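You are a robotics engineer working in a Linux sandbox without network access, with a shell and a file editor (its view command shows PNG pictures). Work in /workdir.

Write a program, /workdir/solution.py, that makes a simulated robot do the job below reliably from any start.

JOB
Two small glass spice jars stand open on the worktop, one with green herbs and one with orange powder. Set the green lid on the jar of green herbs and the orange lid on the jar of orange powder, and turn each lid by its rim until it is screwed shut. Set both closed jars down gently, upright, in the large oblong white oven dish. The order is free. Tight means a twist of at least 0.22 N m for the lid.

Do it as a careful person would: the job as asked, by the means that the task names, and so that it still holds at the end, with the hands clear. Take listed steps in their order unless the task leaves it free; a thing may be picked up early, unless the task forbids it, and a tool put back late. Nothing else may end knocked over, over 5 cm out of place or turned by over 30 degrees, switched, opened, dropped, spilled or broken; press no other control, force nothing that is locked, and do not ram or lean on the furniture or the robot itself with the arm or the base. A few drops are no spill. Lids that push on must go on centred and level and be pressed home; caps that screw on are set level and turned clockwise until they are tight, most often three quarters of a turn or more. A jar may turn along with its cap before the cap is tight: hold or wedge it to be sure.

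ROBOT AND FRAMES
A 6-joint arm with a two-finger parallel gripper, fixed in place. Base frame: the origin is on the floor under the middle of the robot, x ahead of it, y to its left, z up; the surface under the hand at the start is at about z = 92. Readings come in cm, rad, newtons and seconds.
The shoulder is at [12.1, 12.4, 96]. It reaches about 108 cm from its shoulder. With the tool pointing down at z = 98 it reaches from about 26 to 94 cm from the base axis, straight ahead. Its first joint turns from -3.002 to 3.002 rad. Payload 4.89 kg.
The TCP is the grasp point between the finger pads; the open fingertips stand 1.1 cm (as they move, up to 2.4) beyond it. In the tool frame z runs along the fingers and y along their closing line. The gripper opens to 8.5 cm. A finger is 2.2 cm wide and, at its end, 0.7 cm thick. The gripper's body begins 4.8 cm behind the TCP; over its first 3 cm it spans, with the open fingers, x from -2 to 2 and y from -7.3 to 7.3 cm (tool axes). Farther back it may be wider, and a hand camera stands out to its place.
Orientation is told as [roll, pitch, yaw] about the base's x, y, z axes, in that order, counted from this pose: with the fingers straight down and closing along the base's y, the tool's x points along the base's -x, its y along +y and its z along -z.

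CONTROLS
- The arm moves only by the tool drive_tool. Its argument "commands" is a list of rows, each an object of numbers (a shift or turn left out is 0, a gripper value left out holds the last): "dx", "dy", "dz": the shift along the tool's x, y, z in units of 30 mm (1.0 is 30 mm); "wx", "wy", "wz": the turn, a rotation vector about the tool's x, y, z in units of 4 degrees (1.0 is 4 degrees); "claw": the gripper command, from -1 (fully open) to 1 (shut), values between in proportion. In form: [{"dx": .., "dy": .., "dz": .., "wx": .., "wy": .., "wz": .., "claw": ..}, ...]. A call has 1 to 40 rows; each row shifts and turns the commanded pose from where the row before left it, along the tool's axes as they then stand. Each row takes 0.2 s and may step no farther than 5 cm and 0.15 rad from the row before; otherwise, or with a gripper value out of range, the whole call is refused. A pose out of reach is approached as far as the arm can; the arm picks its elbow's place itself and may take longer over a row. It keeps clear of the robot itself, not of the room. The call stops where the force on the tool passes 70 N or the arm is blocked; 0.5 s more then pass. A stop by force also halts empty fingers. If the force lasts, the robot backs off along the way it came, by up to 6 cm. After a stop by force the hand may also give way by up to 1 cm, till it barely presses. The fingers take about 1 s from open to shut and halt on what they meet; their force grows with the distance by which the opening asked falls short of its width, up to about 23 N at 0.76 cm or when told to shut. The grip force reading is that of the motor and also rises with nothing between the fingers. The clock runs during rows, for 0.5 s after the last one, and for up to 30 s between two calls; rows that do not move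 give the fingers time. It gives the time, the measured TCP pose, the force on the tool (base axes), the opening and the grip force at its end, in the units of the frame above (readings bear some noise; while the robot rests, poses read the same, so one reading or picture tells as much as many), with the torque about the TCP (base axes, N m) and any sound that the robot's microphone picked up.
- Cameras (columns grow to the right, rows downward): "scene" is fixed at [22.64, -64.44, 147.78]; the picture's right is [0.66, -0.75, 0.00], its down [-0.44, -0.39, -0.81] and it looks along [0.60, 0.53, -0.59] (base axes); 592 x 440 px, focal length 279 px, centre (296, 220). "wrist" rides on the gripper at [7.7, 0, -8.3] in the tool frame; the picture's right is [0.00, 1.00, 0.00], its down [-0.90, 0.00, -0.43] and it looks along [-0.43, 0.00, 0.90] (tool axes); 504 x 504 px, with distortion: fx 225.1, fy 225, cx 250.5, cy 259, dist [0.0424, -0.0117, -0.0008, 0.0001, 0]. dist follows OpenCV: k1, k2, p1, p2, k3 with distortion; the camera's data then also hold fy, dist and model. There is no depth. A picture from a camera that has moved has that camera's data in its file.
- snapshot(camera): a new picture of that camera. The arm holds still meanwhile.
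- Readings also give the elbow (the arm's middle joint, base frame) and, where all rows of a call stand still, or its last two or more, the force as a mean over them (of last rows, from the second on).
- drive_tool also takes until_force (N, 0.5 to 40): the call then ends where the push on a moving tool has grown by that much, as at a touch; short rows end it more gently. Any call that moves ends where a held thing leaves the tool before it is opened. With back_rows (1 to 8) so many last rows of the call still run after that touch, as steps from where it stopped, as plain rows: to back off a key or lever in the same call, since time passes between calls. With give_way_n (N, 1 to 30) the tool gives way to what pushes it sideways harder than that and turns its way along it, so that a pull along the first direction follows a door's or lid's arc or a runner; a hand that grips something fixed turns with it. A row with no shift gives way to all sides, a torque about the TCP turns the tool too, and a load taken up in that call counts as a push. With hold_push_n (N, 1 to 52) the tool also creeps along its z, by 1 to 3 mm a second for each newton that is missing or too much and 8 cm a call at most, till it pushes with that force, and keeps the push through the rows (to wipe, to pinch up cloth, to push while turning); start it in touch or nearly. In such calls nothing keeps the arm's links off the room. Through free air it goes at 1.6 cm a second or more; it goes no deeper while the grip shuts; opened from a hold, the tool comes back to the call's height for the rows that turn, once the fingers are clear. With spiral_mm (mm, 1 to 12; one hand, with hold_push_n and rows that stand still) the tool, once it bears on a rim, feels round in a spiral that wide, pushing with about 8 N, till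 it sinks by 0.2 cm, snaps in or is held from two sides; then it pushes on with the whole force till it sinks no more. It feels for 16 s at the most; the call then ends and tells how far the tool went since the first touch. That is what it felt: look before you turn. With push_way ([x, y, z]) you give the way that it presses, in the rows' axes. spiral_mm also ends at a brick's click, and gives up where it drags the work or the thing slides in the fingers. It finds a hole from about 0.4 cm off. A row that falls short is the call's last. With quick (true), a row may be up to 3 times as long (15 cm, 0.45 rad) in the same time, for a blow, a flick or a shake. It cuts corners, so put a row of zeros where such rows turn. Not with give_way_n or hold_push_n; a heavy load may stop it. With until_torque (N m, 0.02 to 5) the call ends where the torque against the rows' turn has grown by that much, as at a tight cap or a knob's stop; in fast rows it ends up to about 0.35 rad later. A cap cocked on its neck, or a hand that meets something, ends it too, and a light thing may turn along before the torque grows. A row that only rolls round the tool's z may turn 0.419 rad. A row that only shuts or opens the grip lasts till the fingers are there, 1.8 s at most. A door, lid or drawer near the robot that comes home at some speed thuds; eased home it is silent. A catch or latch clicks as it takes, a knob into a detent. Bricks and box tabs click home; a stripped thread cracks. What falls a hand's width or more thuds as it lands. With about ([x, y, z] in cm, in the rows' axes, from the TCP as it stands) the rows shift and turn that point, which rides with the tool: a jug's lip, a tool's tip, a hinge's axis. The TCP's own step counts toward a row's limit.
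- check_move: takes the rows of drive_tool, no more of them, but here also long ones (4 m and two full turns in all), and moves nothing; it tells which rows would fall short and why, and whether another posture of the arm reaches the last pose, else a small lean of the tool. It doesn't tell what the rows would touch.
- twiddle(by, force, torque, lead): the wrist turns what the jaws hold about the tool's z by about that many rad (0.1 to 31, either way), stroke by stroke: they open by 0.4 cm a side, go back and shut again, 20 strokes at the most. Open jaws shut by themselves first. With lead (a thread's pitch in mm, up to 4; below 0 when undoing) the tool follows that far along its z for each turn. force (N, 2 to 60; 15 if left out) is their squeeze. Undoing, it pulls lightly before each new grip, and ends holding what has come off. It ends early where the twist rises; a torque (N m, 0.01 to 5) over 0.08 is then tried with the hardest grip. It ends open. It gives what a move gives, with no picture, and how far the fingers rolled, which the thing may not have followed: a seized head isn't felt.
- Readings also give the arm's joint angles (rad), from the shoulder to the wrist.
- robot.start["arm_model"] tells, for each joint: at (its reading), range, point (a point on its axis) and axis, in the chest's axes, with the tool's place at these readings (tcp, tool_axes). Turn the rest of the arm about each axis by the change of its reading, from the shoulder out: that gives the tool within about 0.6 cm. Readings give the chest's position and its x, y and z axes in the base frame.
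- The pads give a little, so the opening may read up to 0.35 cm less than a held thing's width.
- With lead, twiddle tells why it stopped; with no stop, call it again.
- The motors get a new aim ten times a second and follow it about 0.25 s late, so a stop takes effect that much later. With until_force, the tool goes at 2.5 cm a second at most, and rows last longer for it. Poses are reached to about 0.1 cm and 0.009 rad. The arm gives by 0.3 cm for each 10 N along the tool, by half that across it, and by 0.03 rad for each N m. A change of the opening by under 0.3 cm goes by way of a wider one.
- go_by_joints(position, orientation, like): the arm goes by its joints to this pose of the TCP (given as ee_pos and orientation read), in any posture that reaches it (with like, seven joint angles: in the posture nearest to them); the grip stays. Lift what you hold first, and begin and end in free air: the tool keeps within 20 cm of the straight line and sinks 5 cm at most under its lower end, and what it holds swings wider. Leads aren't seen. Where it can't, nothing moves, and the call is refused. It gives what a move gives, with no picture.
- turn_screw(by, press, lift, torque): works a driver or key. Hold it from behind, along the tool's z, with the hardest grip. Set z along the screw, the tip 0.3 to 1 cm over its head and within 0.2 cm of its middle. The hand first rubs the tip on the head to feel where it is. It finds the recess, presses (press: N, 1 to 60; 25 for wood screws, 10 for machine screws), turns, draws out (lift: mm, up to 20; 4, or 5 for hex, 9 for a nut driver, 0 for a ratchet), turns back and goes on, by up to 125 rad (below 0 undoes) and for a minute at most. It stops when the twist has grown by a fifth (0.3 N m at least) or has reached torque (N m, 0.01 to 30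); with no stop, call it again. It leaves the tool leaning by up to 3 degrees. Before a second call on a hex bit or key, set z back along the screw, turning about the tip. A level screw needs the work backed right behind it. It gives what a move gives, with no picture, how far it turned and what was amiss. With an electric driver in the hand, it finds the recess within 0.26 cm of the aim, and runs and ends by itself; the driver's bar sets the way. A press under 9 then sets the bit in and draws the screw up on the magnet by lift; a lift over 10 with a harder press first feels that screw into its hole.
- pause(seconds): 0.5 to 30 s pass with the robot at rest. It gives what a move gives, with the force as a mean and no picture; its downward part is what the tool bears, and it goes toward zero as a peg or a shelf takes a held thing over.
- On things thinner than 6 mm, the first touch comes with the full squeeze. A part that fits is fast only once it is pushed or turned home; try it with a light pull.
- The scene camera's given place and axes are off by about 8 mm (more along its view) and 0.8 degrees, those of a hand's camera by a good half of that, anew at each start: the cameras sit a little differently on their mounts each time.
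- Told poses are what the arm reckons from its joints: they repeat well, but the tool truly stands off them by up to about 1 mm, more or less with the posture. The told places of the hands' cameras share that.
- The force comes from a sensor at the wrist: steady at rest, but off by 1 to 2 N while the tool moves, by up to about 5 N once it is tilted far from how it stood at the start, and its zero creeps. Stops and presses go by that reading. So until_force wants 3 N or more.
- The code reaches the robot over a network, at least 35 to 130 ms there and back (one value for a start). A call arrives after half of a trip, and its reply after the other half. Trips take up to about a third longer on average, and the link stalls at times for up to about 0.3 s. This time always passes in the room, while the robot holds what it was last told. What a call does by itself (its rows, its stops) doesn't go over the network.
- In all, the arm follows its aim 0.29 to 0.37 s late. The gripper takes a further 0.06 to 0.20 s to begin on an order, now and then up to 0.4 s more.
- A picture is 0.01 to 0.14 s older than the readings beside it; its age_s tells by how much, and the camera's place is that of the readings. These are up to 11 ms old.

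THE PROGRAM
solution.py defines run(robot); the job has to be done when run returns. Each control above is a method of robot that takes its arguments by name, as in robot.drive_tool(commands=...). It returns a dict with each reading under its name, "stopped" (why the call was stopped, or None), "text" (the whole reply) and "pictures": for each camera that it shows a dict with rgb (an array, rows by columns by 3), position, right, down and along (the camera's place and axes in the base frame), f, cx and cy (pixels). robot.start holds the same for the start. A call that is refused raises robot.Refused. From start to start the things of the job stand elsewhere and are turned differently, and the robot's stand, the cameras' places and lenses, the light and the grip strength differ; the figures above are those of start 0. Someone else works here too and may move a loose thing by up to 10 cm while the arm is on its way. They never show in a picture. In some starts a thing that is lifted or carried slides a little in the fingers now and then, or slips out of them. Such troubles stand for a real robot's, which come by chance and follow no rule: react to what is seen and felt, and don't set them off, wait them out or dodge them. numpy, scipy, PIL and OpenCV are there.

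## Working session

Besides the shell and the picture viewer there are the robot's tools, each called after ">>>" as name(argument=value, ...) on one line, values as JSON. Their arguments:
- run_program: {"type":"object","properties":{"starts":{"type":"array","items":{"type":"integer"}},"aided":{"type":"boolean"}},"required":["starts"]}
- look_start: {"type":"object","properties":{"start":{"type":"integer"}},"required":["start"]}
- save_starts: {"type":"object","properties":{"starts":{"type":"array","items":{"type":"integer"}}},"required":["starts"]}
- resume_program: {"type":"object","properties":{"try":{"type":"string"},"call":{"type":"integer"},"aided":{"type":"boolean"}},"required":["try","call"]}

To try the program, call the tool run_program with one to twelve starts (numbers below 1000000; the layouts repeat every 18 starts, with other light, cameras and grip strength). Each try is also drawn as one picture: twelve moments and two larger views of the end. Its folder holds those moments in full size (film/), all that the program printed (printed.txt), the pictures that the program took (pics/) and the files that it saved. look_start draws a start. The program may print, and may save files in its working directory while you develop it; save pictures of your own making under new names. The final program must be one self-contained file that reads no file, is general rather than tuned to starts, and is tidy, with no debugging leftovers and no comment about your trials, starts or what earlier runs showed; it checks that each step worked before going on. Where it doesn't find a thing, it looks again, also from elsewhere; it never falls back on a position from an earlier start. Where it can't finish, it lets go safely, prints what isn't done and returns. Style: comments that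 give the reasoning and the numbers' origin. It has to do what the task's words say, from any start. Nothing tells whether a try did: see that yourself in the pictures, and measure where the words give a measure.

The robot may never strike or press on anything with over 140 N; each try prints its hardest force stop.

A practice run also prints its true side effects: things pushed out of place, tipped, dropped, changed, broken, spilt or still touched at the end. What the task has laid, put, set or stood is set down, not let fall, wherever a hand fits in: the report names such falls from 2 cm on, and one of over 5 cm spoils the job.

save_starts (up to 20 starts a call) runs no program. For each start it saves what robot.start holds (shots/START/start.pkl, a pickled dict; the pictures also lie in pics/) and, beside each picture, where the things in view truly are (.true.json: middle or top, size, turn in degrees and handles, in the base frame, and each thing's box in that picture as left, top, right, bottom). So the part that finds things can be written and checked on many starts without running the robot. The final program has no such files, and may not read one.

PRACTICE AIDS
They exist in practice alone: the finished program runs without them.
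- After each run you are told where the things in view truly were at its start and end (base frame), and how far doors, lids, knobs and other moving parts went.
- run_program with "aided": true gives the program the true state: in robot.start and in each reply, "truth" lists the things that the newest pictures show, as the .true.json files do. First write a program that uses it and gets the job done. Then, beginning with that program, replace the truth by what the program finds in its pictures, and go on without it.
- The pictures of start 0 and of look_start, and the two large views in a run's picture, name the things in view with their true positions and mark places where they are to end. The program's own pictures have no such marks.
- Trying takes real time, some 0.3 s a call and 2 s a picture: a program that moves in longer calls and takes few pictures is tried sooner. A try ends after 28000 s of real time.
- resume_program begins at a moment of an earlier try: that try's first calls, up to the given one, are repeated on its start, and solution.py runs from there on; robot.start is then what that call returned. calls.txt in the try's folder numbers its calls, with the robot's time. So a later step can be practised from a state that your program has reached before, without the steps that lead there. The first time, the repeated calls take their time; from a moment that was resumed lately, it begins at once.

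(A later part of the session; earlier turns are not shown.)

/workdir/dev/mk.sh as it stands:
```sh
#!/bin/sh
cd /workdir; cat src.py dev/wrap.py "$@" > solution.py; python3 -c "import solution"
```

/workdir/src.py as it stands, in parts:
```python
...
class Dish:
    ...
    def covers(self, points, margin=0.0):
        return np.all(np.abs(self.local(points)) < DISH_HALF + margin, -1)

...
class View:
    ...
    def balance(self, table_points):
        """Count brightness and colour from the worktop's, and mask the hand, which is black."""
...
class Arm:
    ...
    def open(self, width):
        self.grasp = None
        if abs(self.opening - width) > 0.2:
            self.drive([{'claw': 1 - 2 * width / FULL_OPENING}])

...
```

```bash
cd /workdir && sed -n 420,860p src.py
```

```text
    def placed(change):
        return centre + change[:3] * slack, unit(axis + change[3:] * tilt_slack)

    def misses(change):
        rims = cylinder(*placed(change), LID_RADIUS, LID_HEIGHT)
        return np.concatenate([(view.project(rims) @ directions).max(0) - extent
                               for view, extent in outlines])

    change = np.zeros(6)
    for tolerance in (3.0, 0.7):    # the second round disregards what is hidden or merged
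        change = least_squares(lambda c: np.r_[misses(c), c], change, loss='cauchy',
                               f_scale=tolerance, diff_step=1e-3).x
    return *placed(change), np.median(np.abs(misses(change)))


def fit_bore(view, tint, spot):
    """The middle of the contents' disc, seen from above through the neck; None if not round."""
    low, high, _ = TINTS[tint]
    strength = view.chroma @ np.float32(heading(np.radians(low + high) / 2)[:2])
    spokes = heading(np.linspace(0, 2 * np.pi, 48, endpoint=False))
    radii = np.arange(0.4, 2.2, 0.02)
    for _ in range(4):
        profiles = view.sample(strength, spot + spokes[:, None] * radii[:, None])
        halfway = (np.median(profiles[:, :10]) + np.median(profiles.min(1))) / 2
        edges = radii[np.argmax(profiles < halfway, 1)]
        fit = least_squares(lambda c: spokes[:, :2] @ c[:2] + c[2] - edges, [0, 0, BORE_RADIUS],
                            loss='cauchy', f_scale=0.05)
        spot = spot + at_height(fit.x, 0)
    return spot if abs(fit.x[2] - BORE_RADIUS) < 0.2 and np.median(np.abs(fit.fun)) < 0.06 else None


def rim_contrast(views, dish):
    """How much brighter the views are just inside the dish's outline than just outside it, from
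    -1 to 1, and how many points of the outline they show."""
    sides = ([((u, s * DISH_HALF[1]), (0, s)) for u in np.arange(-12, 13) for s in (-1, 1)]
             + [((s * DISH_HANDLE, v), (s, 0)) for v in np.arange(-4, 4.1, 0.5) for s in (-1, 1)])
    edge, outward = np.array(sides, float).transpose(1, 0, 2)
    pairs = dish.world([edge - 0.3 * outward, edge + 0.3 * outward], DISH_RIM - 0.1)
    total = count = 0.0
    for view in views:
        inner, outer = view.sample(view.bright, pairs)
        seen = view.sample(view.clear, pairs).min(0)
        total += seen @ np.tanh((inner - outer) / 0.25)
        count += seen.sum()
    return total / max(count, 1), count


def find_dish(views):
    """The dish, by a white oblong of its size with a sharp rim; None if there is none."""
    plane = CELLS + (DISH_RIM - 1 - TABLE) * UP
    white = seen = 0
    for view in views:
        # Porcelain is brighter than wood and, even in the shade, less red.
        whiteness = np.clip((view.bright - 3 * view.chroma[..., 0] - 0.25) / 0.15, -1, 1)
        white = white + view.sample(whiteness * view.clear, plane)
        seen = seen + view.sample(view.clear, plane)
    white = np.float32(white / np.maximum(seen, 1))
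    patch, guesses = grid(np.zeros(3), 22, 1), []
    for angle in np.radians(np.arange(0, 180, 6)):
        shape = Dish(np.zeros(3), angle)
        template = np.float32(2 * shape.covers(patch) - 1) * shape.covers(patch, 5)
        score = cv2.filter2D(white, -1, template, borderType=cv2.BORDER_CONSTANT)
        guesses.append((score.max(), angle, plane.reshape(-1, 3)[score.argmax()]))
    _, angle, centre = max(guesses, key=lambda guess: guess[0])

    def placed(change):     # the turn is counted in cm at the handles
        return Dish(Dish(centre, angle).world(change[:2], 0), angle + change[2] / DISH_HANDLE)

    def cost(change):
        return -rim_contrast(views, placed(change))[0]

    # The white patch is vaguest along the dish, where the handles blur its ends.
    along, across = np.arange(-4.8, 4.9, 0.6), np.arange(-1.8, 1.9, 0.6)
    start = np.array(min(itertools.product(along, across, across), key=cost))
    simplex = start + np.r_[np.zeros((1, 3)), 0.4 * np.eye(3)]
    best = minimize(cost, start, method='Nelder-Mead',
                    options=dict(initial_simplex=simplex, xatol=0.02))
    return placed(best.x) if -best.fun > 0.55 else None


def clutter_and_room(bare, seen):
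    """Points that fill whatever else stands on the worktop, and the points of the worktop that
    lie 6 cm or more within its edges."""
    # A round part of the map is used, lest its border be taken for an edge of the worktop.
    labels, _ = ndimage.label(bare & (level_distance(CELLS, MAP_MIDDLE) < MAP_REACH))
    wood = CELLS[labels == np.bincount(labels[labels > 0]).argmax()]

    def depth(points, angle):
        """How far points lie within the rectangle at this angle that just holds the wood."""
        axes = heading(angle + np.array([0, np.pi / 2])).T
        low, high = np.percentile(wood @ axes, [0.2, 99.8], 0)
        return np.minimum(points @ axes - low, high - points @ axes).min(-1)

    # The worktop's edges are the sides that run along the most wood; beyond them is the floor.
    angle = max(np.radians(np.arange(90)), key=lambda a: np.sum(depth(wood, a) < 2.5))
    inside = depth(CELLS, angle)
    foreign = ndimage.binary_opening((inside > 1) & seen & ~bare, np.ones((4, 4)))
    foreign = CELLS[ndimage.distance_transform_edt(~foreign) <= CLUTTER_OVERHANG]
    columns = [foreign + (z - TABLE) * UP for z in np.arange(CLUTTER_TOP, TABLE, -2.0)]
    return np.concatenate(columns), CELLS[(inside > 6) & ndimage.binary_dilation(bare, None, 4)]


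# ============================================================================================
# Moving
# ============================================================================================

@dataclass(eq=False)
class Grasp:
    """How a thing sits in the fingers: its centre in the tool's axes, and its pitch about the
    closing line less the tool's lean."""
    thing: Thing
    offset: np.ndarray
    tilt: float

    def centre(self, pose):
        return pose.position + pose.axes @ self.offset

    def axis(self, pose):
        pitch = pose.lean + self.tilt
        return np.sin(pitch) * heading(pose.yaw) + np.cos(pitch) * UP

    def pose(self, centre, yaw, pitch=0.0):
        """The tool's pose that brings the thing to this centre and pitch."""
        pose = Pose(centre, yaw, wrap(pitch - self.tilt))
        return pose.shifted(-pose.axes @ self.offset)


class Arm:
    def __init__(self, robot):
        self.robot, self.reading, self.grasp = robot, robot.start, None

    @property
    def pose(self):
        _, lean, yaw = self.reading['orientation']
        yaw += 2 * np.pi * round((self.reading['joint angles'][0] - self.roll - yaw) / (2 * np.pi))
        return Pose(np.array(self.reading['ee_pos'], float), yaw, lean)

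    @property
    def roll(self):
        return self.reading['joint angles'][-1]

    @property
    def opening(self):
        return self.reading['opening']

    def drive(self, rows, **options):
        """Run rows; True if the force or torque that was asked for ended them."""
        try:
            self.reading = self.robot.drive_tool(commands=rows, **options)
        except self.robot.Refused as refusal:
            raise Setback(f'a move was refused: {refusal}') from refusal
        if self.grasp:
            thing = self.grasp.thing
            thing.centre, thing.axis = self.grasp.centre(self.pose), self.grasp.axis(self.pose)
            if self.opening < thing.radius or 'left the tool' in (self.reading['stopped'] or ''):
                self.grasp, thing.fallen = None, True
                raise Setback(f'the {thing.name} slipped out of the fingers')
        if self.reading['stopped'] and not {'until_force', 'until_torque'} & set(options):
            raise Setback(f"the arm was stopped: {self.reading['stopped']}")
        return bool(self.reading['stopped'])

    def move(self, goal, step=None, **options):
        """Go straight to goal, by step a row: 20 cm/s with empty fingers, else 12."""
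        while True:
            path = self.pose.line_to(goal, step or (2.5 if self.grasp else 4.0), 0.12)
            position, axes = self.pose.position, tool_axes(self.reading['orientation'])
            rows = []
            for pose in path[:40]:
                shift = axes.T @ (pose.position - position) / 3
                turn = np.degrees(Rotation.from_matrix(axes.T @ pose.axes).as_rotvec()) / 4
                rows.append(dict(zip(('dx', 'dy', 'dz', 'wx', 'wy', 'wz'),
                                     np.r_[shift, turn].tolist())))
                position, axes = pose.position, pose.axes
            stopped = self.drive(rows, **options)
            if stopped or len(path) <= 40:
                return stopped

    def feel(self, goal):
        """Creep toward goal; True on a touch. At 0.75 cm/s the arm's lag adds some 7 N."""
        return self.move(goal, 0.15, until_force=TOUCH)

    def approach(self, goal):
        """Go to goal through what should be free air, and back off if it isn't."""
        start = self.pose
        if self.move(goal, 0.5, until_force=1.5 * TOUCH):
            self.move(start)
            raise Setback('something was in the way')

    def open(self, width):
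        self.grasp = None
        if abs(self.opening - width) > 0.2:
            self.drive([{'claw': 1 - 2 * width / FULL_OPENING}])

    def grip(self, radius):
        """Shut the fingers on something round. The pads give by up to 0.35 cm."""
        self.drive([{'claw': 1.0}])
        if not -0.45 < self.opening - 2 * radius < 0.3:
            raise Setback(f'the fingers closed to {self.opening:.1f} cm, not {2 * radius:.1f}')

    def balls(self, pose, opening):
        """Centres and radii of balls round the wrist, the hand, its camera and what it holds.
        The first two are the pads' ends."""
        half = opening / 2
        local = [(0, side * y, z, r) for y, z, r in (
            (half + 0.3, PINCH, 1.1), (half + 0.7, -0.8, 1.4), (half + 1.7, -3.2, 1.7),
            (5.4, -6.3, 2.0)) for side in (-1, 1)]
        local += [(0, 0, -8, 3.8), (0, 0, -13, 4), (0, 0, -19, 4.5), (0, 0, -TOOL_LENGTH, 6),
                  (-4.8, 0, -11, 2.3)] + [(CAMERA_ARM, y, -9, 2) for y in (-2, 2)]
        local = np.array(local)
        centres = [pose.position + local[:, :3] @ pose.axes.T, pose.posture()[2]]
        radii = [local[:, 3], [6.5, 6.5]]
        if self.grasp:
            thing = self.grasp.thing
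            centres.append(cylinder(self.grasp.centre(pose), self.grasp.axis(pose),
                                    thing.radius, thing.height, 4, 8))
            radii.append(np.zeros(32))
        return np.concatenate(centres), np.concatenate(radii)


# ============================================================================================
# The job
# ============================================================================================

# Survey stations as distance and bearing from the shoulder, and yaw less bearing. The camera's
# wide side lies along the arm; looking both ways across it shows the mount's error twice over.
SURVEY = [(64, 0.15, -1.4), (68, -0.2, -1.4), (64, -0.6, -1.4), (66, -0.45, 0.0),
          (64, -0.95, 1.4), (68, -0.6, 1.4), (64, -0.25, 1.4)]
WIDER_SURVEY = [(62, 0.3, 1.4), (55, 0.7, 0.7), (42, 0.0, 0.0), (42, -0.8, 0.0),
                (58, -1.4, -0.7), (62, -1.0, -1.4)]
SURVEY_HEIGHT = TABLE + 32
SEARCH_HEIGHT = TABLE + 26
CLOSE_HEIGHT = TABLE + 15.2     # the fingertips, or a held lid, just clear all that stands about
MARGIN = 2.0                    # round the moving hand; it also covers a slide in the fingers
SPARE = 2.4                     # the fingers open by this much more than a thing is wide
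MAX_LEAN = np.radians(50)       # beyond this the hand's camera or its body meets the worktop

# A lid drops over the neck within about 0.1 cm; these shifts cover 0.4 cm round the first try.
HOPS = [np.zeros(3)] + [radius * heading(angle) for radius, count in ((0.15, 6), (0.3, 10))
                        for angle in np.linspace(0, 2 * np.pi, count, endpoint=False)]


class Job:
    def __init__(self, robot):
        self.robot, self.arm = robot, Arm(robot)
        self.mount = np.zeros(6)
        self.camera_offset = np.array([CAMERA_ARM, 0.0, 0.0])
        self.jars = [Jar('orange powder', Lid('orange')), Jar('green herbs', Lid('green'))]
        self.dish = None
        self.clutter = self.room = np.empty((0, 3))

    @property
    def loose(self):
        """The things that have been found and stand or lie about."""
        things = self.jars + [jar.lid for jar in self.jars if not jar.closed]
        held = self.arm.grasp and self.arm.grasp.thing
        return [thing for thing in things if thing.centre is not None and thing is not held]

    def ground(self, point):
        return DISH_FLOOR if self.dish and self.dish.covers(point) else TABLE

    # ---- Finding the way -------------------------------------------------------------------

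    def obstacles(self, without=()):
        parts = [thing for thing in self.loose + [self.dish] if thing and thing not in without]
        return cKDTree(np.concatenate([self.clutter] + [part.points() for part in parts]))

    def gap(self, pose, obstacles, opening=None):
        """The least distance between the hand at pose and anything else. The pads and what they
        hold are meant to go down to the worktop, so their distance from that doesn't count."""
        centres, radii = self.arm.balls(pose, opening or self.arm.opening)
        over_table = (centres[:, 2] - radii - TABLE)[2:][radii[2:] > 0]
        return min(np.min(obstacles.query(centres)[0] - radii), over_table.min() + 1)

    def travel(self, goal):
        """Up, across and down to goal, no higher than needed: what slips then falls least."""
        start, obstacles = self.arm.pose, self.obstacles()
        lowest = max(start.position[2], goal.position[2])
        for z in lowest + np.arange(25):
            first, last = start.at(z).pulled_in(), goal.at(z).pulled_in()
            gaps = np.array([self.gap(pose, obstacles)
                             for pose in [first] + first.line_to(last, 1.0, 0.15)])
            # Out of a tight place, and into one, it is enough that the gap widens steadily.
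            ramp = 0.1 * np.arange(len(gaps))
            if np.all(gaps >= np.minimum(np.minimum(gaps[0] + ramp, gaps[-1] + ramp[::-1]), MARGIN)):
                break
        if z > start.position[2] + 0.3:
            self.arm.move(first)
        self.arm.move(last)
        if goal.position[2] >= CLOSE_HEIGHT - 0.1 and z > goal.position[2] + 0.3:
            self.arm.move(goal)
        elif np.linalg.norm(goal.position - last.position) > 0.3:
            self.arm.approach(goal)

    def rise(self, z):
        pose = self.arm.pose
        if pose.position[2] < z:
            self.arm.move(pose.at(z).pulled_in())

    def free_spots(self, near, farthest=72):
        """Places with room for the open hand all round, the nearest first. They lie where the
        arm reaches with ease and off the line on which the dish would be loaded."""
        spots = self.room[::3]
        away = level_distance(spots, SHOULDER)
        spots = spots[(away > 45) & (away < farthest) & ~self.dish.covers(spots)]
        room = cKDTree(self.obstacles().data[:, :2]).query(spots[:, :2])[0]
        # Each cm that is missing from 9 cm of room counts like 10 cm more of the way.
        return spots[np.argsort(level_distance(spots, near) + 10 * np.maximum(9 - room, 0))[:12]]

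    # ---- Looking ---------------------------------------------------------------------------

    def snapshot(self):
        view = View(self.robot.snapshot(camera='wrist')['pictures']['wrist'], self.mount)
        bare = self.room if self.dish is None else self.room[~self.dish.covers(self.room, 4)]
        view.balance(bare)
        pose = self.arm.pose
        self.camera_offset = pose.axes.T @ (view.camera()[0] - pose.position)
        return view

    def look(self):
        """A new view, with all that has been moved since the last one put right."""
        view = self.snapshot()
        if self.arm.grasp:
            self.gauge(view)
            view.hide(self.arm.grasp.thing.points())
        for thing in self.loose:
            patch = grid(thing.spot, 1.0, 0.5)
            if (view.sample(view.clear, grid(thing.spot, 3, 1)).min() > 0.99
                    and view.sample(view.mask(thing.tint), patch).mean() < 0.1):
                spot = vote([view], thing.tint, thing.spot, 14, [thing.spot[2]])
                if spot is not None:
                    thing.centre = thing.centre + spot - thing.spot
        contrast, count = rim_contrast([view], self.dish)
        if count > 25 and contrast < 0.45:
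            self.dish = find_dish([view]) or self.dish
        return view

    def gauge(self, view):
        """Measure how a held lid, or the lid of a held jar, sits in the fingers."""
        grasp, pose = self.arm.grasp, self.arm.pose
        thing = grasp.thing
        if isinstance(thing, Jar) and not thing.closed:
            return
        spot, _, misfit = fit_lid([view], thing.tint, thing.spot, thing.axis, [0.3, 0.3, 0.001])
        if misfit > 1.2 or level_distance(spot, thing.spot) > 0.3:
            # One view can't tell a shift from a slide by itself; a big one has to be a slide.
            spot, _, misfit = fit_lid([view], thing.tint, thing.spot, thing.axis, [0.02, 0.02, 1])
        if misfit < 3:
            grasp.offset = grasp.offset + pose.axes.T @ (spot - thing.spot)
            thing.centre = grasp.centre(pose)

    def visit(self, stations):
        """Views from these survey stations."""
        views = []
        for distance, angle, twist in stations:
            place = at_height(SHOULDER + distance * heading(angle), SURVEY_HEIGHT)
            self.travel(Pose(place, angle + twist))
            views.append(self.snapshot())
        return views

    def survey(self):
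        """Correct the camera's mount, find all the things and map what else stands about."""
        self.arm.open(FULL_OPENING)
        views = self.visit(SURVEY)
        calibrate(views, self.mount)
        things = self.jars + [jar.lid for jar in self.jars]
        for more in ([], WIDER_SURVEY):
            views += self.visit(more)
            bare, _ = bare_worktop(views)
            for view in views:
                view.balance(CELLS[bare])
            self.dish = self.dish or find_dish(views)
            for thing in things:
                level = TABLE + thing.height / 2
                spot = vote(views, thing.tint, MAP_MIDDLE, MAP_REACH, [level + thing.mark])
                if spot is not None:
                    thing.centre = at_height(spot, level)
            if self.dish and len(self.loose) == len(things):
                break
        if self.dish is None:
            raise Stuck('the oven dish was not found')
        for view, part in itertools.product(views, self.loose + [self.dish]):
            view.hide(part.points())
        self.clutter, self.room = clutter_and_room(*bare_worktop(views))

    def look_round(self, point):
        """Three views of a place from well above. Rolling the wrist alone moves the camera by
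        13 cm, enough to tell heights."""
        views, rolls = [], [-2.1, 0.0, 2.1]
        for roll in rolls if self.arm.roll < 0 else rolls[::-1]:
            self.travel(Pose(at_height(point, SEARCH_HEIGHT), yaw_for_roll(point, roll)).pulled_in())
            views.append(self.snapshot())
            if self.arm.grasp:
                views[-1].hide(self.arm.grasp.thing.points())
        return views

    def search(self, thing):
        """Find a thing that isn't where it was, and how it stands or lies: first near its last
        place, then all over the worktop."""
        if thing.centre is not None and self.locate(self.look_round(thing.centre), thing):
            return
        views = self.visit(SURVEY + WIDER_SURVEY)
        spot = vote(views, thing.tint, MAP_MIDDLE, MAP_REACH, TABLE + np.arange(1, 11, 1.5))
        if spot is not None:
            thing.centre = spot
        if spot is None or not self.locate(self.look_round(spot), thing):
            raise Stuck(f'the {thing.name} was not found')

    def locate(self, views, thing):
        """Take a thing's place, height and axis from several views; False if they don't show it."""
        levels = TABLE + np.arange(0.8, 12, 0.8)
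        spot = vote(views, thing.tint, thing.centre, 24, levels)
        if spot is None:
            return False
        axis = UP
        if isinstance(thing, Lid):
            guesses = [UP, *heading(np.radians([0, 45, 90, 135]))]
            spot, axis, _ = min((fit_lid(views, thing.tint, spot, guess, 1.0, 0.3)
                                 for guess in guesses), key=lambda fit: fit[2])
            axis = UP if abs(axis[2]) > 0.7 else unit(at_height(axis, 0))
            thing.top_known &= not thing.fallen
        elif thing.closed:
            spot, _, _ = fit_lid(views, thing.tint, spot, UP, 1.0, 0.5)
            rise = (spot[2] - self.ground(spot) - JAR_RADIUS) / (CLOSED - JAR_RADIUS)
            if rise < 0.85:
                body = vote(views, thing.contents, spot, 9, levels)
                if body is None:
                    return False
                rise = rise if rise > 0.15 else 0.0     # its top may rest on the dish's rim
                axis = unit(at_height(spot - body, 0)) * np.sqrt(1 - rise ** 2) + rise * UP
                spot, _, _ = fit_lid(views, thing.tint, spot, axis, 1.0)
        elif spot[2] - self.ground(spot) < 4:
            raise Stuck(f'the open {thing.name} has fallen over')
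        thing.axis, thing.fallen = axis, False
        thing.centre = spot - thing.mark * axis
        resting = self.ground(thing.centre) + thing.half_extent
        if thing.centre[2] < resting + (1.0 if isinstance(thing, Lid) else 3.0):
            thing.centre = at_height(thing.centre, resting)
        return True

    def vantage(self, point, yaw):
```

```bash
cd /workdir && sed -n 860,1280p src.py
```

```text
    def vantage(self, point, yaw):
        """A pose, with about this yaw, that has the camera straight above point."""
        poses = [Pose(at_height(point, CLOSE_HEIGHT), y) for y in [yaw, *all_yaws(point)]]
        poses = [pose.shifted(-at_height(pose.axes @ self.camera_offset, 0)) for pose in poses]
        return min((pose for pose in poses if pose.reachable(np.inf)), key=lambda pose:
                   abs(pose.yaw - yaw) + 5 * max(pose.posture()[0] - SPAN, 0)).pulled_in()

    def pinpoint(self, view, thing):
        """Where one view shows the thing's spot, and whether its outline could be fitted."""
        spot = vote([view], thing.tint, thing.spot, 13, [thing.spot[2]])
        if spot is None:
            return None, False
        if isinstance(thing, Jar) and not thing.closed:
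            bore = fit_bore(view, thing.tint, spot)
            return (spot, False) if bore is None else (bore, True)
        fitted, _, misfit = fit_lid([view], thing.tint, spot, thing.axis, [1, 1, 0.001])
        return (fitted, True) if misfit < 1.5 else (spot, False)

    def find(self, thing, yaw):
        """Measure a thing's place from straight above, where its height doesn't matter."""
        for _ in range(5):
            aim = thing.spot
            self.travel(self.vantage(aim, yaw))
            spot, fitted = self.pinpoint(self.look(), thing)
            if spot is None:
                self.search(thing)
                continue
            thing.centre = thing.centre + spot - thing.spot
            if level_distance(spot, aim) < (1.0 if fitted else 0.35):
                return
        raise Setback(f'the {thing.name} could not be made out')

    # ---- Picking and putting ---------------------------------------------------------------

    def grasp_pose(self, thing, yaw, lean):
        """The pads' lowest corner stays 0.2 cm above what the thing rests on. A jar is held over
        its middle, low enough for a slide to be harmless."""
        drop = (TIP - PINCH) * np.cos(lean) + PAD_HALF * abs(np.sin(lean)) + 0.2
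        # A lid on its edge is held where the pads will clear the worktop once it lies flat.
        along = 0.6 if isinstance(thing, Jar) else drop - LID_HEIGHT / 2
        pinch = thing.centre + along * thing.axis
        pinch[2] = max(pinch[2], thing.centre[2] - thing.half_extent + drop)
        pose = Pose(pinch, yaw, lean)
        return pose.shifted(-PINCH * pose.axes[:, 2])

    @staticmethod
    def above(pose, thing):
        """pose, raised till the fingertips are 1.2 cm over the thing."""
        lowest = TIP * np.cos(pose.lean) + PAD_HALF * abs(np.sin(pose.lean))
        return pose.at(thing.centre[2] + thing.half_extent + lowest + 1.2)

    def plan_grasp(self, thing):
        """The roomiest grasp in reach. An upright thing is taken from straight above where that
        can be done. Any other is taken with a lean that leaves room to lean as far the other
        way, which turns it by a quarter."""
        yaws = all_yaws(thing.centre)
        if np.sin(thing.tilt) > 0.2:     # the closing line has to cross its axis
            along = np.arctan2(thing.axis[1], thing.axis[0]) + np.pi * np.arange(-2, 3)
            yaws = along[(along > yaws.min() - 0.5) & (along < yaws.max() + 0.5)]
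        obstacles, options = self.obstacles([thing]), []
        for yaw in yaws:
            pitch = np.arctan2(thing.axis @ heading(yaw), thing.axis[2])
            wanted = np.array([pitch / 2] if abs(pitch) < 2 else [-np.pi / 4, np.pi / 4])
            for lean in [*wanted, *np.radians([0, -15, 15, -30, 30])]:
                pose = self.grasp_pose(thing, yaw, lean)
                if pose.reachable() and self.above(pose, thing).reachable():
                    gap = self.gap(pose, obstacles, 2 * thing.radius + SPARE)
                    miss = np.min(np.abs(wanted - lean))
                    options.append((-min(gap, 2.5) + 3 * max(0.3 - gap, 0) + 2 * (miss > 0.01)
                                    + miss + 0.08 * abs(yaw - self.arm.pose.yaw), pose))
        if not options:
            raise Stuck(f'the {thing.name} is out of reach')
        return min(options, key=lambda option: option[0])[1]

    def pick(self, thing):
        self.arm.open(2 * thing.radius + SPARE)
        for _ in range(3):
            self.find(thing, self.plan_grasp(thing).yaw)
            pose, found = self.plan_grasp(thing), thing.spot
            self.travel(self.above(pose, thing))
            # A last look: it may have been moved meanwhile. Seen askew, the contents of an open
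            # jar seem up to 2 cm off.
            spot, fitted = self.pinpoint(self.look(), thing)
            if spot is not None and level_distance(spot, found) < (0.7 if fitted else 2.2):
                break
        else:
            raise Setback(f'the {thing.name} does not stay where it was seen')
        self.arm.approach(pose)
        self.arm.grip(thing.radius)
        held = self.arm.pose
        pitch = np.arctan2(thing.axis @ heading(pose.yaw), thing.axis[2])
        offset = held.axes.T @ (thing.centre - held.position) * [1, 0, 1]   # the pads centre it
        self.arm.grasp = Grasp(thing, offset, wrap(pitch - pose.lean))
        self.arm.move(pose.shifted(MARGIN * UP), 1.0)

    def plan_put(self, spots):
        """A pose that rests the held thing on one of the spots, the earlier the better, and as
        near to upright as the tool's lean allows."""
        grasp, obstacles, options = self.arm.grasp, self.obstacles(), []
        pitch = next(p for p in (0, np.pi / 2, -np.pi / 2, np.pi)
                     if abs(wrap(p - grasp.tilt)) <= MAX_LEAN)
        thing = grasp.thing
        level = thing.radius if abs(np.sin(pitch)) > 0.5 else thing.height / 2
        for rank, spot in enumerate(spots):
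            for yaw in all_yaws(spot):
                pose = grasp.pose(at_height(spot, self.ground(spot) + level), yaw, pitch)
                if pose.reachable() and pose.at(CLOSE_HEIGHT).reachable():
                    gap = self.gap(pose, obstacles, 2 * thing.radius + SPARE)
                    options.append((-min(gap, 2.5) + 3 * max(0.3 - gap, 0) + 0.1 * rank
                                    + 0.2 * abs(yaw - self.arm.pose.yaw), pose))
        if not options:
            raise Setback(f'there is no place in reach for the {thing.name}')
        return min(options, key=lambda option: option[0])[1]

    def put(self, spots):
        """Set the held thing down by touch on one of the spots, and take the hand off it."""
        thing, pose = self.arm.grasp.thing, self.plan_put(spots)
        self.travel(pose.shifted(MARGIN * UP))
        # A second touch at the same height shows that the first was no jolt of the sensor.
        touches = [np.inf]
        while len(touches) < 5 and (len(touches) < 3 or touches[-2] - touches[-1] > 0.15):
            if not self.arm.feel(pose.shifted(-1.0 * UP)):
                raise Setback(f'the {thing.name} found nothing to stand on')
            touches.append(self.arm.pose.position[2])
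        self.arm.open(2 * thing.radius + SPARE)
        thing.axis = unit(np.round(thing.axis, 6) * ([0, 0, 1] if abs(thing.axis[2]) > 0.7 else [1, 1, 0]))
        thing.centre = at_height(thing.centre, self.ground(thing.centre) + thing.half_extent)
        self.arm.move(self.above(replace(pose, position=self.arm.pose.position), thing), 1.5)

    def fetch(self, thing):
        """Bring a thing to a free place well within reach."""
        self.pick(thing)
        self.put(self.free_spots(thing.centre, 72 if thing.tilt < 0.3 else 64))

    def feel_for_top(self, lid):
        """Tell which side of a flat lid is up: shut fingers sink into one that lies open."""
        self.find(lid, self.arm.pose.yaw)
        pose = self.plan_grasp(lid)
        pose = pose.shifted(at_height(lid.centre - pose.position - TIP * pose.axes[:, 2], 0))
        self.arm.open(0.0)
        self.travel(self.above(pose, lid))
        covered = self.arm.feel(self.above(pose, lid).shifted(-(1.2 + LID_HEIGHT / 2) * UP))
        self.arm.move(self.above(pose, lid))
        lid.axis, lid.top_known = UP if covered else -UP, True

    def set_upright(self, thing):
        """Turn a thing that has fallen back on its foot, a quarter turn at a time."""
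        for _ in range(6):
            if thing.fallen or thing.centre is None:
                self.search(thing)
            if isinstance(thing, Lid) and not thing.top_known and np.sin(thing.tilt) < 0.3:
                self.feel_for_top(thing)
            if thing.tilt < 0.3:
                return
            self.fetch(thing)
        raise Setback(f'the {thing.name} could not be set upright')

    # ---- Closing a jar ---------------------------------------------------------------------

    def lid_pose(self, point, level, roll):
        """The upright hand round a lid whose middle is level above the worktop, with the
        fingertips 0.3 cm short of its lower edge and so well clear of the jar's shoulder."""
        z = self.ground(point) + level - LID_HEIGHT / 2 + 0.3 + TIP
        return Pose(at_height(point, z), yaw_for_roll(point, roll))

    def workable(self, point, jar):
        """Whether the hand can press and turn all round over a jar that stands at point."""
        obstacles = self.obstacles([jar, jar.lid])
        poses = [self.lid_pose(point, CLOSED, roll) for roll in np.arange(-1.6, 1.6, 0.4)]
        return poses[0].reachable(WORK_SPAN) and all(
            self.gap(pose, obstacles, 2 * LID_RADIUS + 1.6) > 0.5 for pose in poses)

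    def seat(self, jar):
        """Set the held lid on the jar. On the glass rim it stops 1.1 cm higher than on the
        thread; it is then lifted and tried a little to the side, since pushing it across
        would tip the jar."""
        for tries in (HOPS[:7], HOPS, HOPS):
            yaw = yaw_for_roll(jar.centre, WOUND_BACK)
            self.find(jar, yaw)
            if not self.workable(jar.centre, jar):
                raise Setback(f'the {jar.name} has been moved to where it cannot be closed')
            seated = at_height(jar.centre, self.ground(jar.centre) + SEATED)
            self.travel(self.arm.grasp.pose(seated + 3.0 * UP, yaw))
            for hop in tries:
                over = self.arm.grasp.pose(seated + hop + 1.7 * UP, yaw)
                self.arm.move(over, 0.5)
                touched = self.arm.feel(over.shifted(-2.4 * UP))
                high = jar.lid.centre[2] - seated[2]
                if touched and high < 0.5:
                    return
                self.arm.move(over.shifted(0.3 * UP), 0.5)
                if not touched or high > 1.6:
                    break
            self.rise(CLOSE_HEIGHT)
        raise Setback(f'the {jar.lid.name} does not go on')

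    def press_and_turn(self, push, torque, degrees, rows, creep=np.zeros(3)):
        """Push on the gripped lid and turn it clockwise, by degrees a row, till the torque has
        grown by this much; True if it has. creep shifts the hand with each row."""
        self.arm.drive([{}] * 4, hold_push_n=push)
        axes, turn = self.arm.pose.axes, Rotation.from_rotvec([0, 0, np.radians(degrees)])
        commands = []
        for _ in range(rows):
            dx, dy, _ = axes.T @ creep / 3
            commands.append({'dx': float(dx), 'dy': float(dy), 'wz': degrees / 4})
            axes = axes @ turn.as_matrix()
        return self.arm.drive(commands, hold_push_n=push, until_torque=torque)

    def regrip(self, pose):
        """Take the lid anew at pose. The push is eased first, lest the jar be flicked away."""
        self.arm.move(self.arm.pose.shifted(0.05 * UP), 0.1)
        self.arm.open(2 * LID_RADIUS + 1.6)
        self.arm.move(pose)
        self.arm.grip(LID_RADIUS)

    def run_down(self, jar):
        """Turn the seated lid till it bites. A push of 20 N holds the jar against 0.13 N m."""
        jar.centre = at_height(jar.lid.centre, jar.centre[2])
        level, turned, sunk = jar.lid.centre[2] - self.ground(jar.centre), 0.0, 0.0
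        for _ in range(3):
            self.regrip(self.lid_pose(jar.centre, level - sunk, WOUND_BACK))
            height, roll = self.arm.pose.position[2], self.arm.roll
            rows = int(np.degrees(ROLL_LIMIT - roll) / 14)
            bites = self.press_and_turn(20, 0.1, 14, rows)
            turned += self.arm.roll - roll
            sunk += height - self.arm.pose.position[2]
            # A stop within half a turn is a jolt or a cocked lid; a fresh grip tells which.
            if bites and (turned > np.pi or jar.lid.threaded):
                jar.close()
                return
            jar.lid.threaded = True
        raise Stuck(f'the {jar.lid.name} turns but does not bite')

    def twist(self, torque, creep=np.zeros(3)):
        """One slow stroke on the gripped lid; True if it took this torque.

        The jar holds about 0.0068 N m for each N of push. The pads slide down the lid at 1.3
        times the grip force, less when they also twist, and would then rest on the glass."""
        height = self.arm.pose.position[2]
        push = min(1.2 * self.arm.reading['finger_force'], 48)
        took = self.press_and_turn(push, torque, 3, 10, creep)
        return took and height - self.arm.pose.position[2] < 0.7

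    def brace_spots(self, jar):
        """Places beside the dish's long sides, each with the direction toward the dish. Near the
        middle of a side the dish resists most and doesn't turn."""
        options = []
        for u, side in itertools.product((0, -2, 2, -4, 4, -7, 7), (-1, 1)):
            spot = self.dish.world([u, side * (DISH_HALF[1] + JAR_RADIUS + 1.5)], TABLE)
            if level_distance(self.room, spot).min() < 1.5 and self.workable(spot, jar):
                inward = -side * heading(self.dish.angle + np.pi / 2)
                room = self.obstacles([jar, self.dish]).query(spot + UP)[0]
                options.append((abs(u) + 0.1 * level_distance(spot, jar.centre)
                                + 5 * max(6 - room, 0), spot, inward))
        return [option[1:] for option in sorted(options, key=lambda option: option[0])]

    def brace(self, jar):
        """Tighten with the jar pressed against the outside of the dish's rim. The dish slides at
        about 7 N, and the friction of that much adds some 0.05 N m to what holds the jar."""
        options = self.brace_spots(jar)
        if not options:
            return
        spot, inward = options[0]
        self.pick(jar)
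        self.put([spot])
        # The closing line points at the dish, so that the pads keep the jar from tipping.
        yaws = np.arctan2(inward[1], inward[0]) + np.pi / 2 + np.pi * np.arange(-3, 3) + 0.25
        yaw = min(yaws, key=lambda y: abs(y - yaw_for_roll(spot, -0.5)))
        self.find(jar, yaw)
        pose = replace(self.lid_pose(jar.centre, CLOSED, 0), yaw=yaw)
        self.arm.open(2 * LID_RADIUS + SPARE)
        self.travel(self.above(pose, jar))
        self.arm.approach(pose)
        self.arm.grip(LID_RADIUS)
        self.arm.move(pose.shifted(0.3 * UP), 0.3)
        if not self.arm.feel(pose.shifted(0.3 * UP + 3 * inward)):
            self.arm.feel(self.arm.pose.shifted(-1.0 * UP))
            raise Setback('the dish is not where it was seen')
        self.arm.feel(replace(pose, position=self.arm.pose.position - 1.0 * UP))
        start = self.arm.pose.position
        for torque in (TIGHT_AIM, TIGHT):
            jar.tight = self.twist(torque, 0.05 * inward)
            if jar.tight:
                break
            self.regrip(replace(pose, position=at_height(self.arm.pose.position, pose.position[2])))
        jar.centre = at_height(self.arm.pose.position, jar.centre[2])
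        self.dish.centre = self.dish.centre + inward * max((jar.centre - start) @ inward - 0.2, 0)

    def let_go_of_lid(self, jar):
        self.arm.move(self.arm.pose.shifted(0.05 * UP), 0.1)
        self.arm.open(2 * LID_RADIUS + SPARE)
        self.rise(self.above(self.arm.pose, jar).position[2])

    def cap(self, jar):
        """Bring lid and jar together and screw the lid down as far as the worktop holds the jar."""
        self.set_upright(jar)
        self.set_upright(jar.lid)
        if not self.workable(jar.centre, jar):
            self.fetch(jar)
        self.pick(jar.lid)
        if abs(self.arm.grasp.tilt) > 0.1:      # it was only within reach of a leaning hand
            self.put(self.free_spots(jar.lid.centre))
            self.pick(jar.lid)
        self.seat(jar)
        self.run_down(jar)
        jar.tightened = jar.tight = self.twist(TIGHT_AIM)
        self.let_go_of_lid(jar)

    # ---- Into the dish ---------------------------------------------------------------------

    def stowed(self, jar):
        return (jar.closed and not jar.fallen and jar.tilt < 0.3
                and self.dish.covers(jar.centre, -JAR_RADIUS))

    def dish_spots(self):
        """Places on the dish's floor, well off its walls; 10 cm apart leaves room for the hand."""
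        places = [(5, 0), (-5, 0), (8, 0), (-8, 0), (0, 0)] + list(
            itertools.product((-8, -4, 0, 4, 8), (-3.5, 3.5)))
        return self.dish.world(places, DISH_FLOOR)

    def stow(self, jar):
        self.pick(jar)
        for _ in range(3):
            pose, dish = self.plan_put(self.dish_spots()), self.dish
            self.travel(pose.shifted((DISH_RIM - DISH_FLOOR + MARGIN + 0.5) * UP).pulled_in())
            if rim_contrast([self.look()], self.dish)[0] < 0.45:
                self.dish = find_dish(self.look_round(self.dish.centre)) or self.dish
            if self.dish is dish:
                break
        self.put(self.dish_spots())

    # ---- All together ----------------------------------------------------------------------

    def free_hand(self):
        """After a setback: set down what is still held, open and get clear."""
        if self.arm.grasp:
            thing = self.arm.grasp.thing
            self.rise(self.arm.pose.position[2] + MARGIN)
            self.put(self.free_spots(thing.centre))
        self.arm.open(max(self.arm.opening, 2 * JAR_RADIUS + SPARE))
        self.rise(CLOSE_HEIGHT)

    def advance(self, jar):
        """Do what is left to do for this jar."""
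        if not jar.closed:
            self.cap(jar)
        self.set_upright(jar)
        if not jar.tightened:
            self.brace(jar)
            jar.tightened = True
            self.let_go_of_lid(jar)
        if not self.stowed(jar):
            self.stow(jar)

    def attend(self, jar):
        """Work on a jar till it is in the dish; False if that can't be done."""
        for _ in range(8):
            try:
                self.free_hand()
                self.advance(jar)
                return True
            except Setback as setback:
                print(f'Trying again: {setback}.')
            except Stuck as reason:
                print(f'Giving up on the {jar.name}: {reason}.')
                break
        return False

    def inspect(self, jars):
        """See afresh where the dish is and how the jars stand."""
        self.arm.open(FULL_OPENING)
        views = self.look_round(self.dish.centre)
        self.dish = find_dish(views) or self.dish
        for jar in jars:
            jar.fallen = not self.locate(views, jar)

    def do(self):
        self.survey()
        # The nearer jar goes first, which clears the way to the other.
        jars = sorted(self.jars, key=lambda jar: np.inf if jar.centre is None
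                      else level_distance(jar.centre, SHOULDER))
        for _ in range(3):
            jars = [jar for jar in jars if self.stowed(jar) or self.attend(jar)]
            self.free_hand()
            self.inspect(jars)
            if all(self.stowed(jar) for jar in jars):
                break

    def retire(self):
        """Leave the hand empty, open and well above everything."""
        for _ in range(3):
            try:
                self.free_hand()
                self.rise(SEARCH_HEIGHT)
                return
            except (Setback, Stuck) as trouble:
                print(f'While clearing the hand: {trouble}.')

    def report(self):
        for jar in self.jars:
            missing = [step for step, done in (
                ('its lid is not screwed on', jar.closed),
                (f'its lid was not felt to take {TIGHT} N m', jar.tight),
                ('it does not stand in the dish', self.dish and self.stowed(jar))) if not done]
            print(f"The {jar.name} is {'NOT DONE: ' + '; '.join(missing) if missing else 'done'}.")


def run(robot):
    job = Job(robot)
    try:
        job.do()
    except (Setback, Stuck) as trouble:
        print(f'Stopping: {trouble}.')
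    job.retire()
    job.report()
```

```bash
cd /workdir && python3 - <<'E'
s=open('src.py').read()
s=s.replace("""        bare = self.room if self.dish is None else self.room[~self.dish.covers(self.room, 4)]
        view.balance(bare)
""","""        if len(self.room):
            view.balance(self.room[~self.dish.covers(self.room, 4)])
""")
open('src.py','w').write(s)
E
sh dev/mk.sh
```

```text
(no output)
```

>>> run_program(starts=[36], aided=true)

```text
start 36: the program ran to its end; ended at 537 s after 315 calls; force stops 0; side effects: none; picture: runs/014_start36/film.png
truly, at the start (base frame, cm): spice jar middle [81.4, -14.1, 97.0], turned -74.0 degrees; spice jar middle [75.0, -2.4, 97.0], turned -159.0 degrees; oven dish middle [64.3, -43.6, 95.0], turned 147.0 degrees
truly, at the end (base frame, cm): spice jar middle [57.1, -54.3, 97.0], turned 170.0 degrees; spice jar middle [75.5, -2.1, 97.0], turned 165.0 degrees; oven dish middle [64.6, -43.5, 95.0], turned 149.0 degrees; lid middle [57.1, -54.3, 101.7], turned -170.0 degrees; lid middle [76.3, -29.4, 92.9], turned 121.0 degrees; sweet pepper tuna can ring pull middle [91.6, -60.4, 100.4], turned to -0.0 degrees (shut 0.0, open 95.0); sweet pepper tuna can lid middle [92.4, -60.7, 100.2], turned -51.0 degrees; ring-pull sweet pepper tuna can middle [92.4, -60.7, 98.4], turned -51.0 degrees; ring-pull hot pepper tuna can middle [92.4, -60.7, 94.1], turned -47.0 degrees; measuring jug middle [105.5, -33.2, 98.3], turned -51.0 degrees; unsalted corn tuna can ring pull middle [98.0, -64.6, 96.1], turned to -0.0 degrees (shut 0.0, open 95.0)
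truly, parts that move: sweet pepper tuna can ring pull turns from 0 (shut) to 95 (open) degrees: -0 at the start, -0 to -0 on the way, -0 at the end; unsalted corn tuna can ring pull turns from 0 (shut) to 95 (open) degrees: -0 at the start, -0 to -0 on the way, -0 at the end
Giving up on the jar of orange powder: the jar of orange powder was not found.
Trying again: the fingers closed to 4.2 cm, not 3.9.
Trying again: the fingers closed to 4.3 cm, not 3.9.
Trying again: something was in the way.
Trying again: the arm was stopped: stopped in row 1: the held thing left the tool; the commanded pose is now the measured one.
Trying again: the fingers closed to 5.0 cm, not 4.3.
Trying again: the fingers closed to 5.0 cm, not 4.3.
Trying again: the fingers closed to 5.0 cm, not 4.3.
Trying again: the fingers closed to 5.0 cm, not 4.3.
The jar of orange powder is NOT DONE: its lid was not felt to take 0.22 N m; it does not stand in the dish.
The jar of green herbs is NOT DONE: its lid was not felt to take 0.22 N m; it does not stand in the dish.
```

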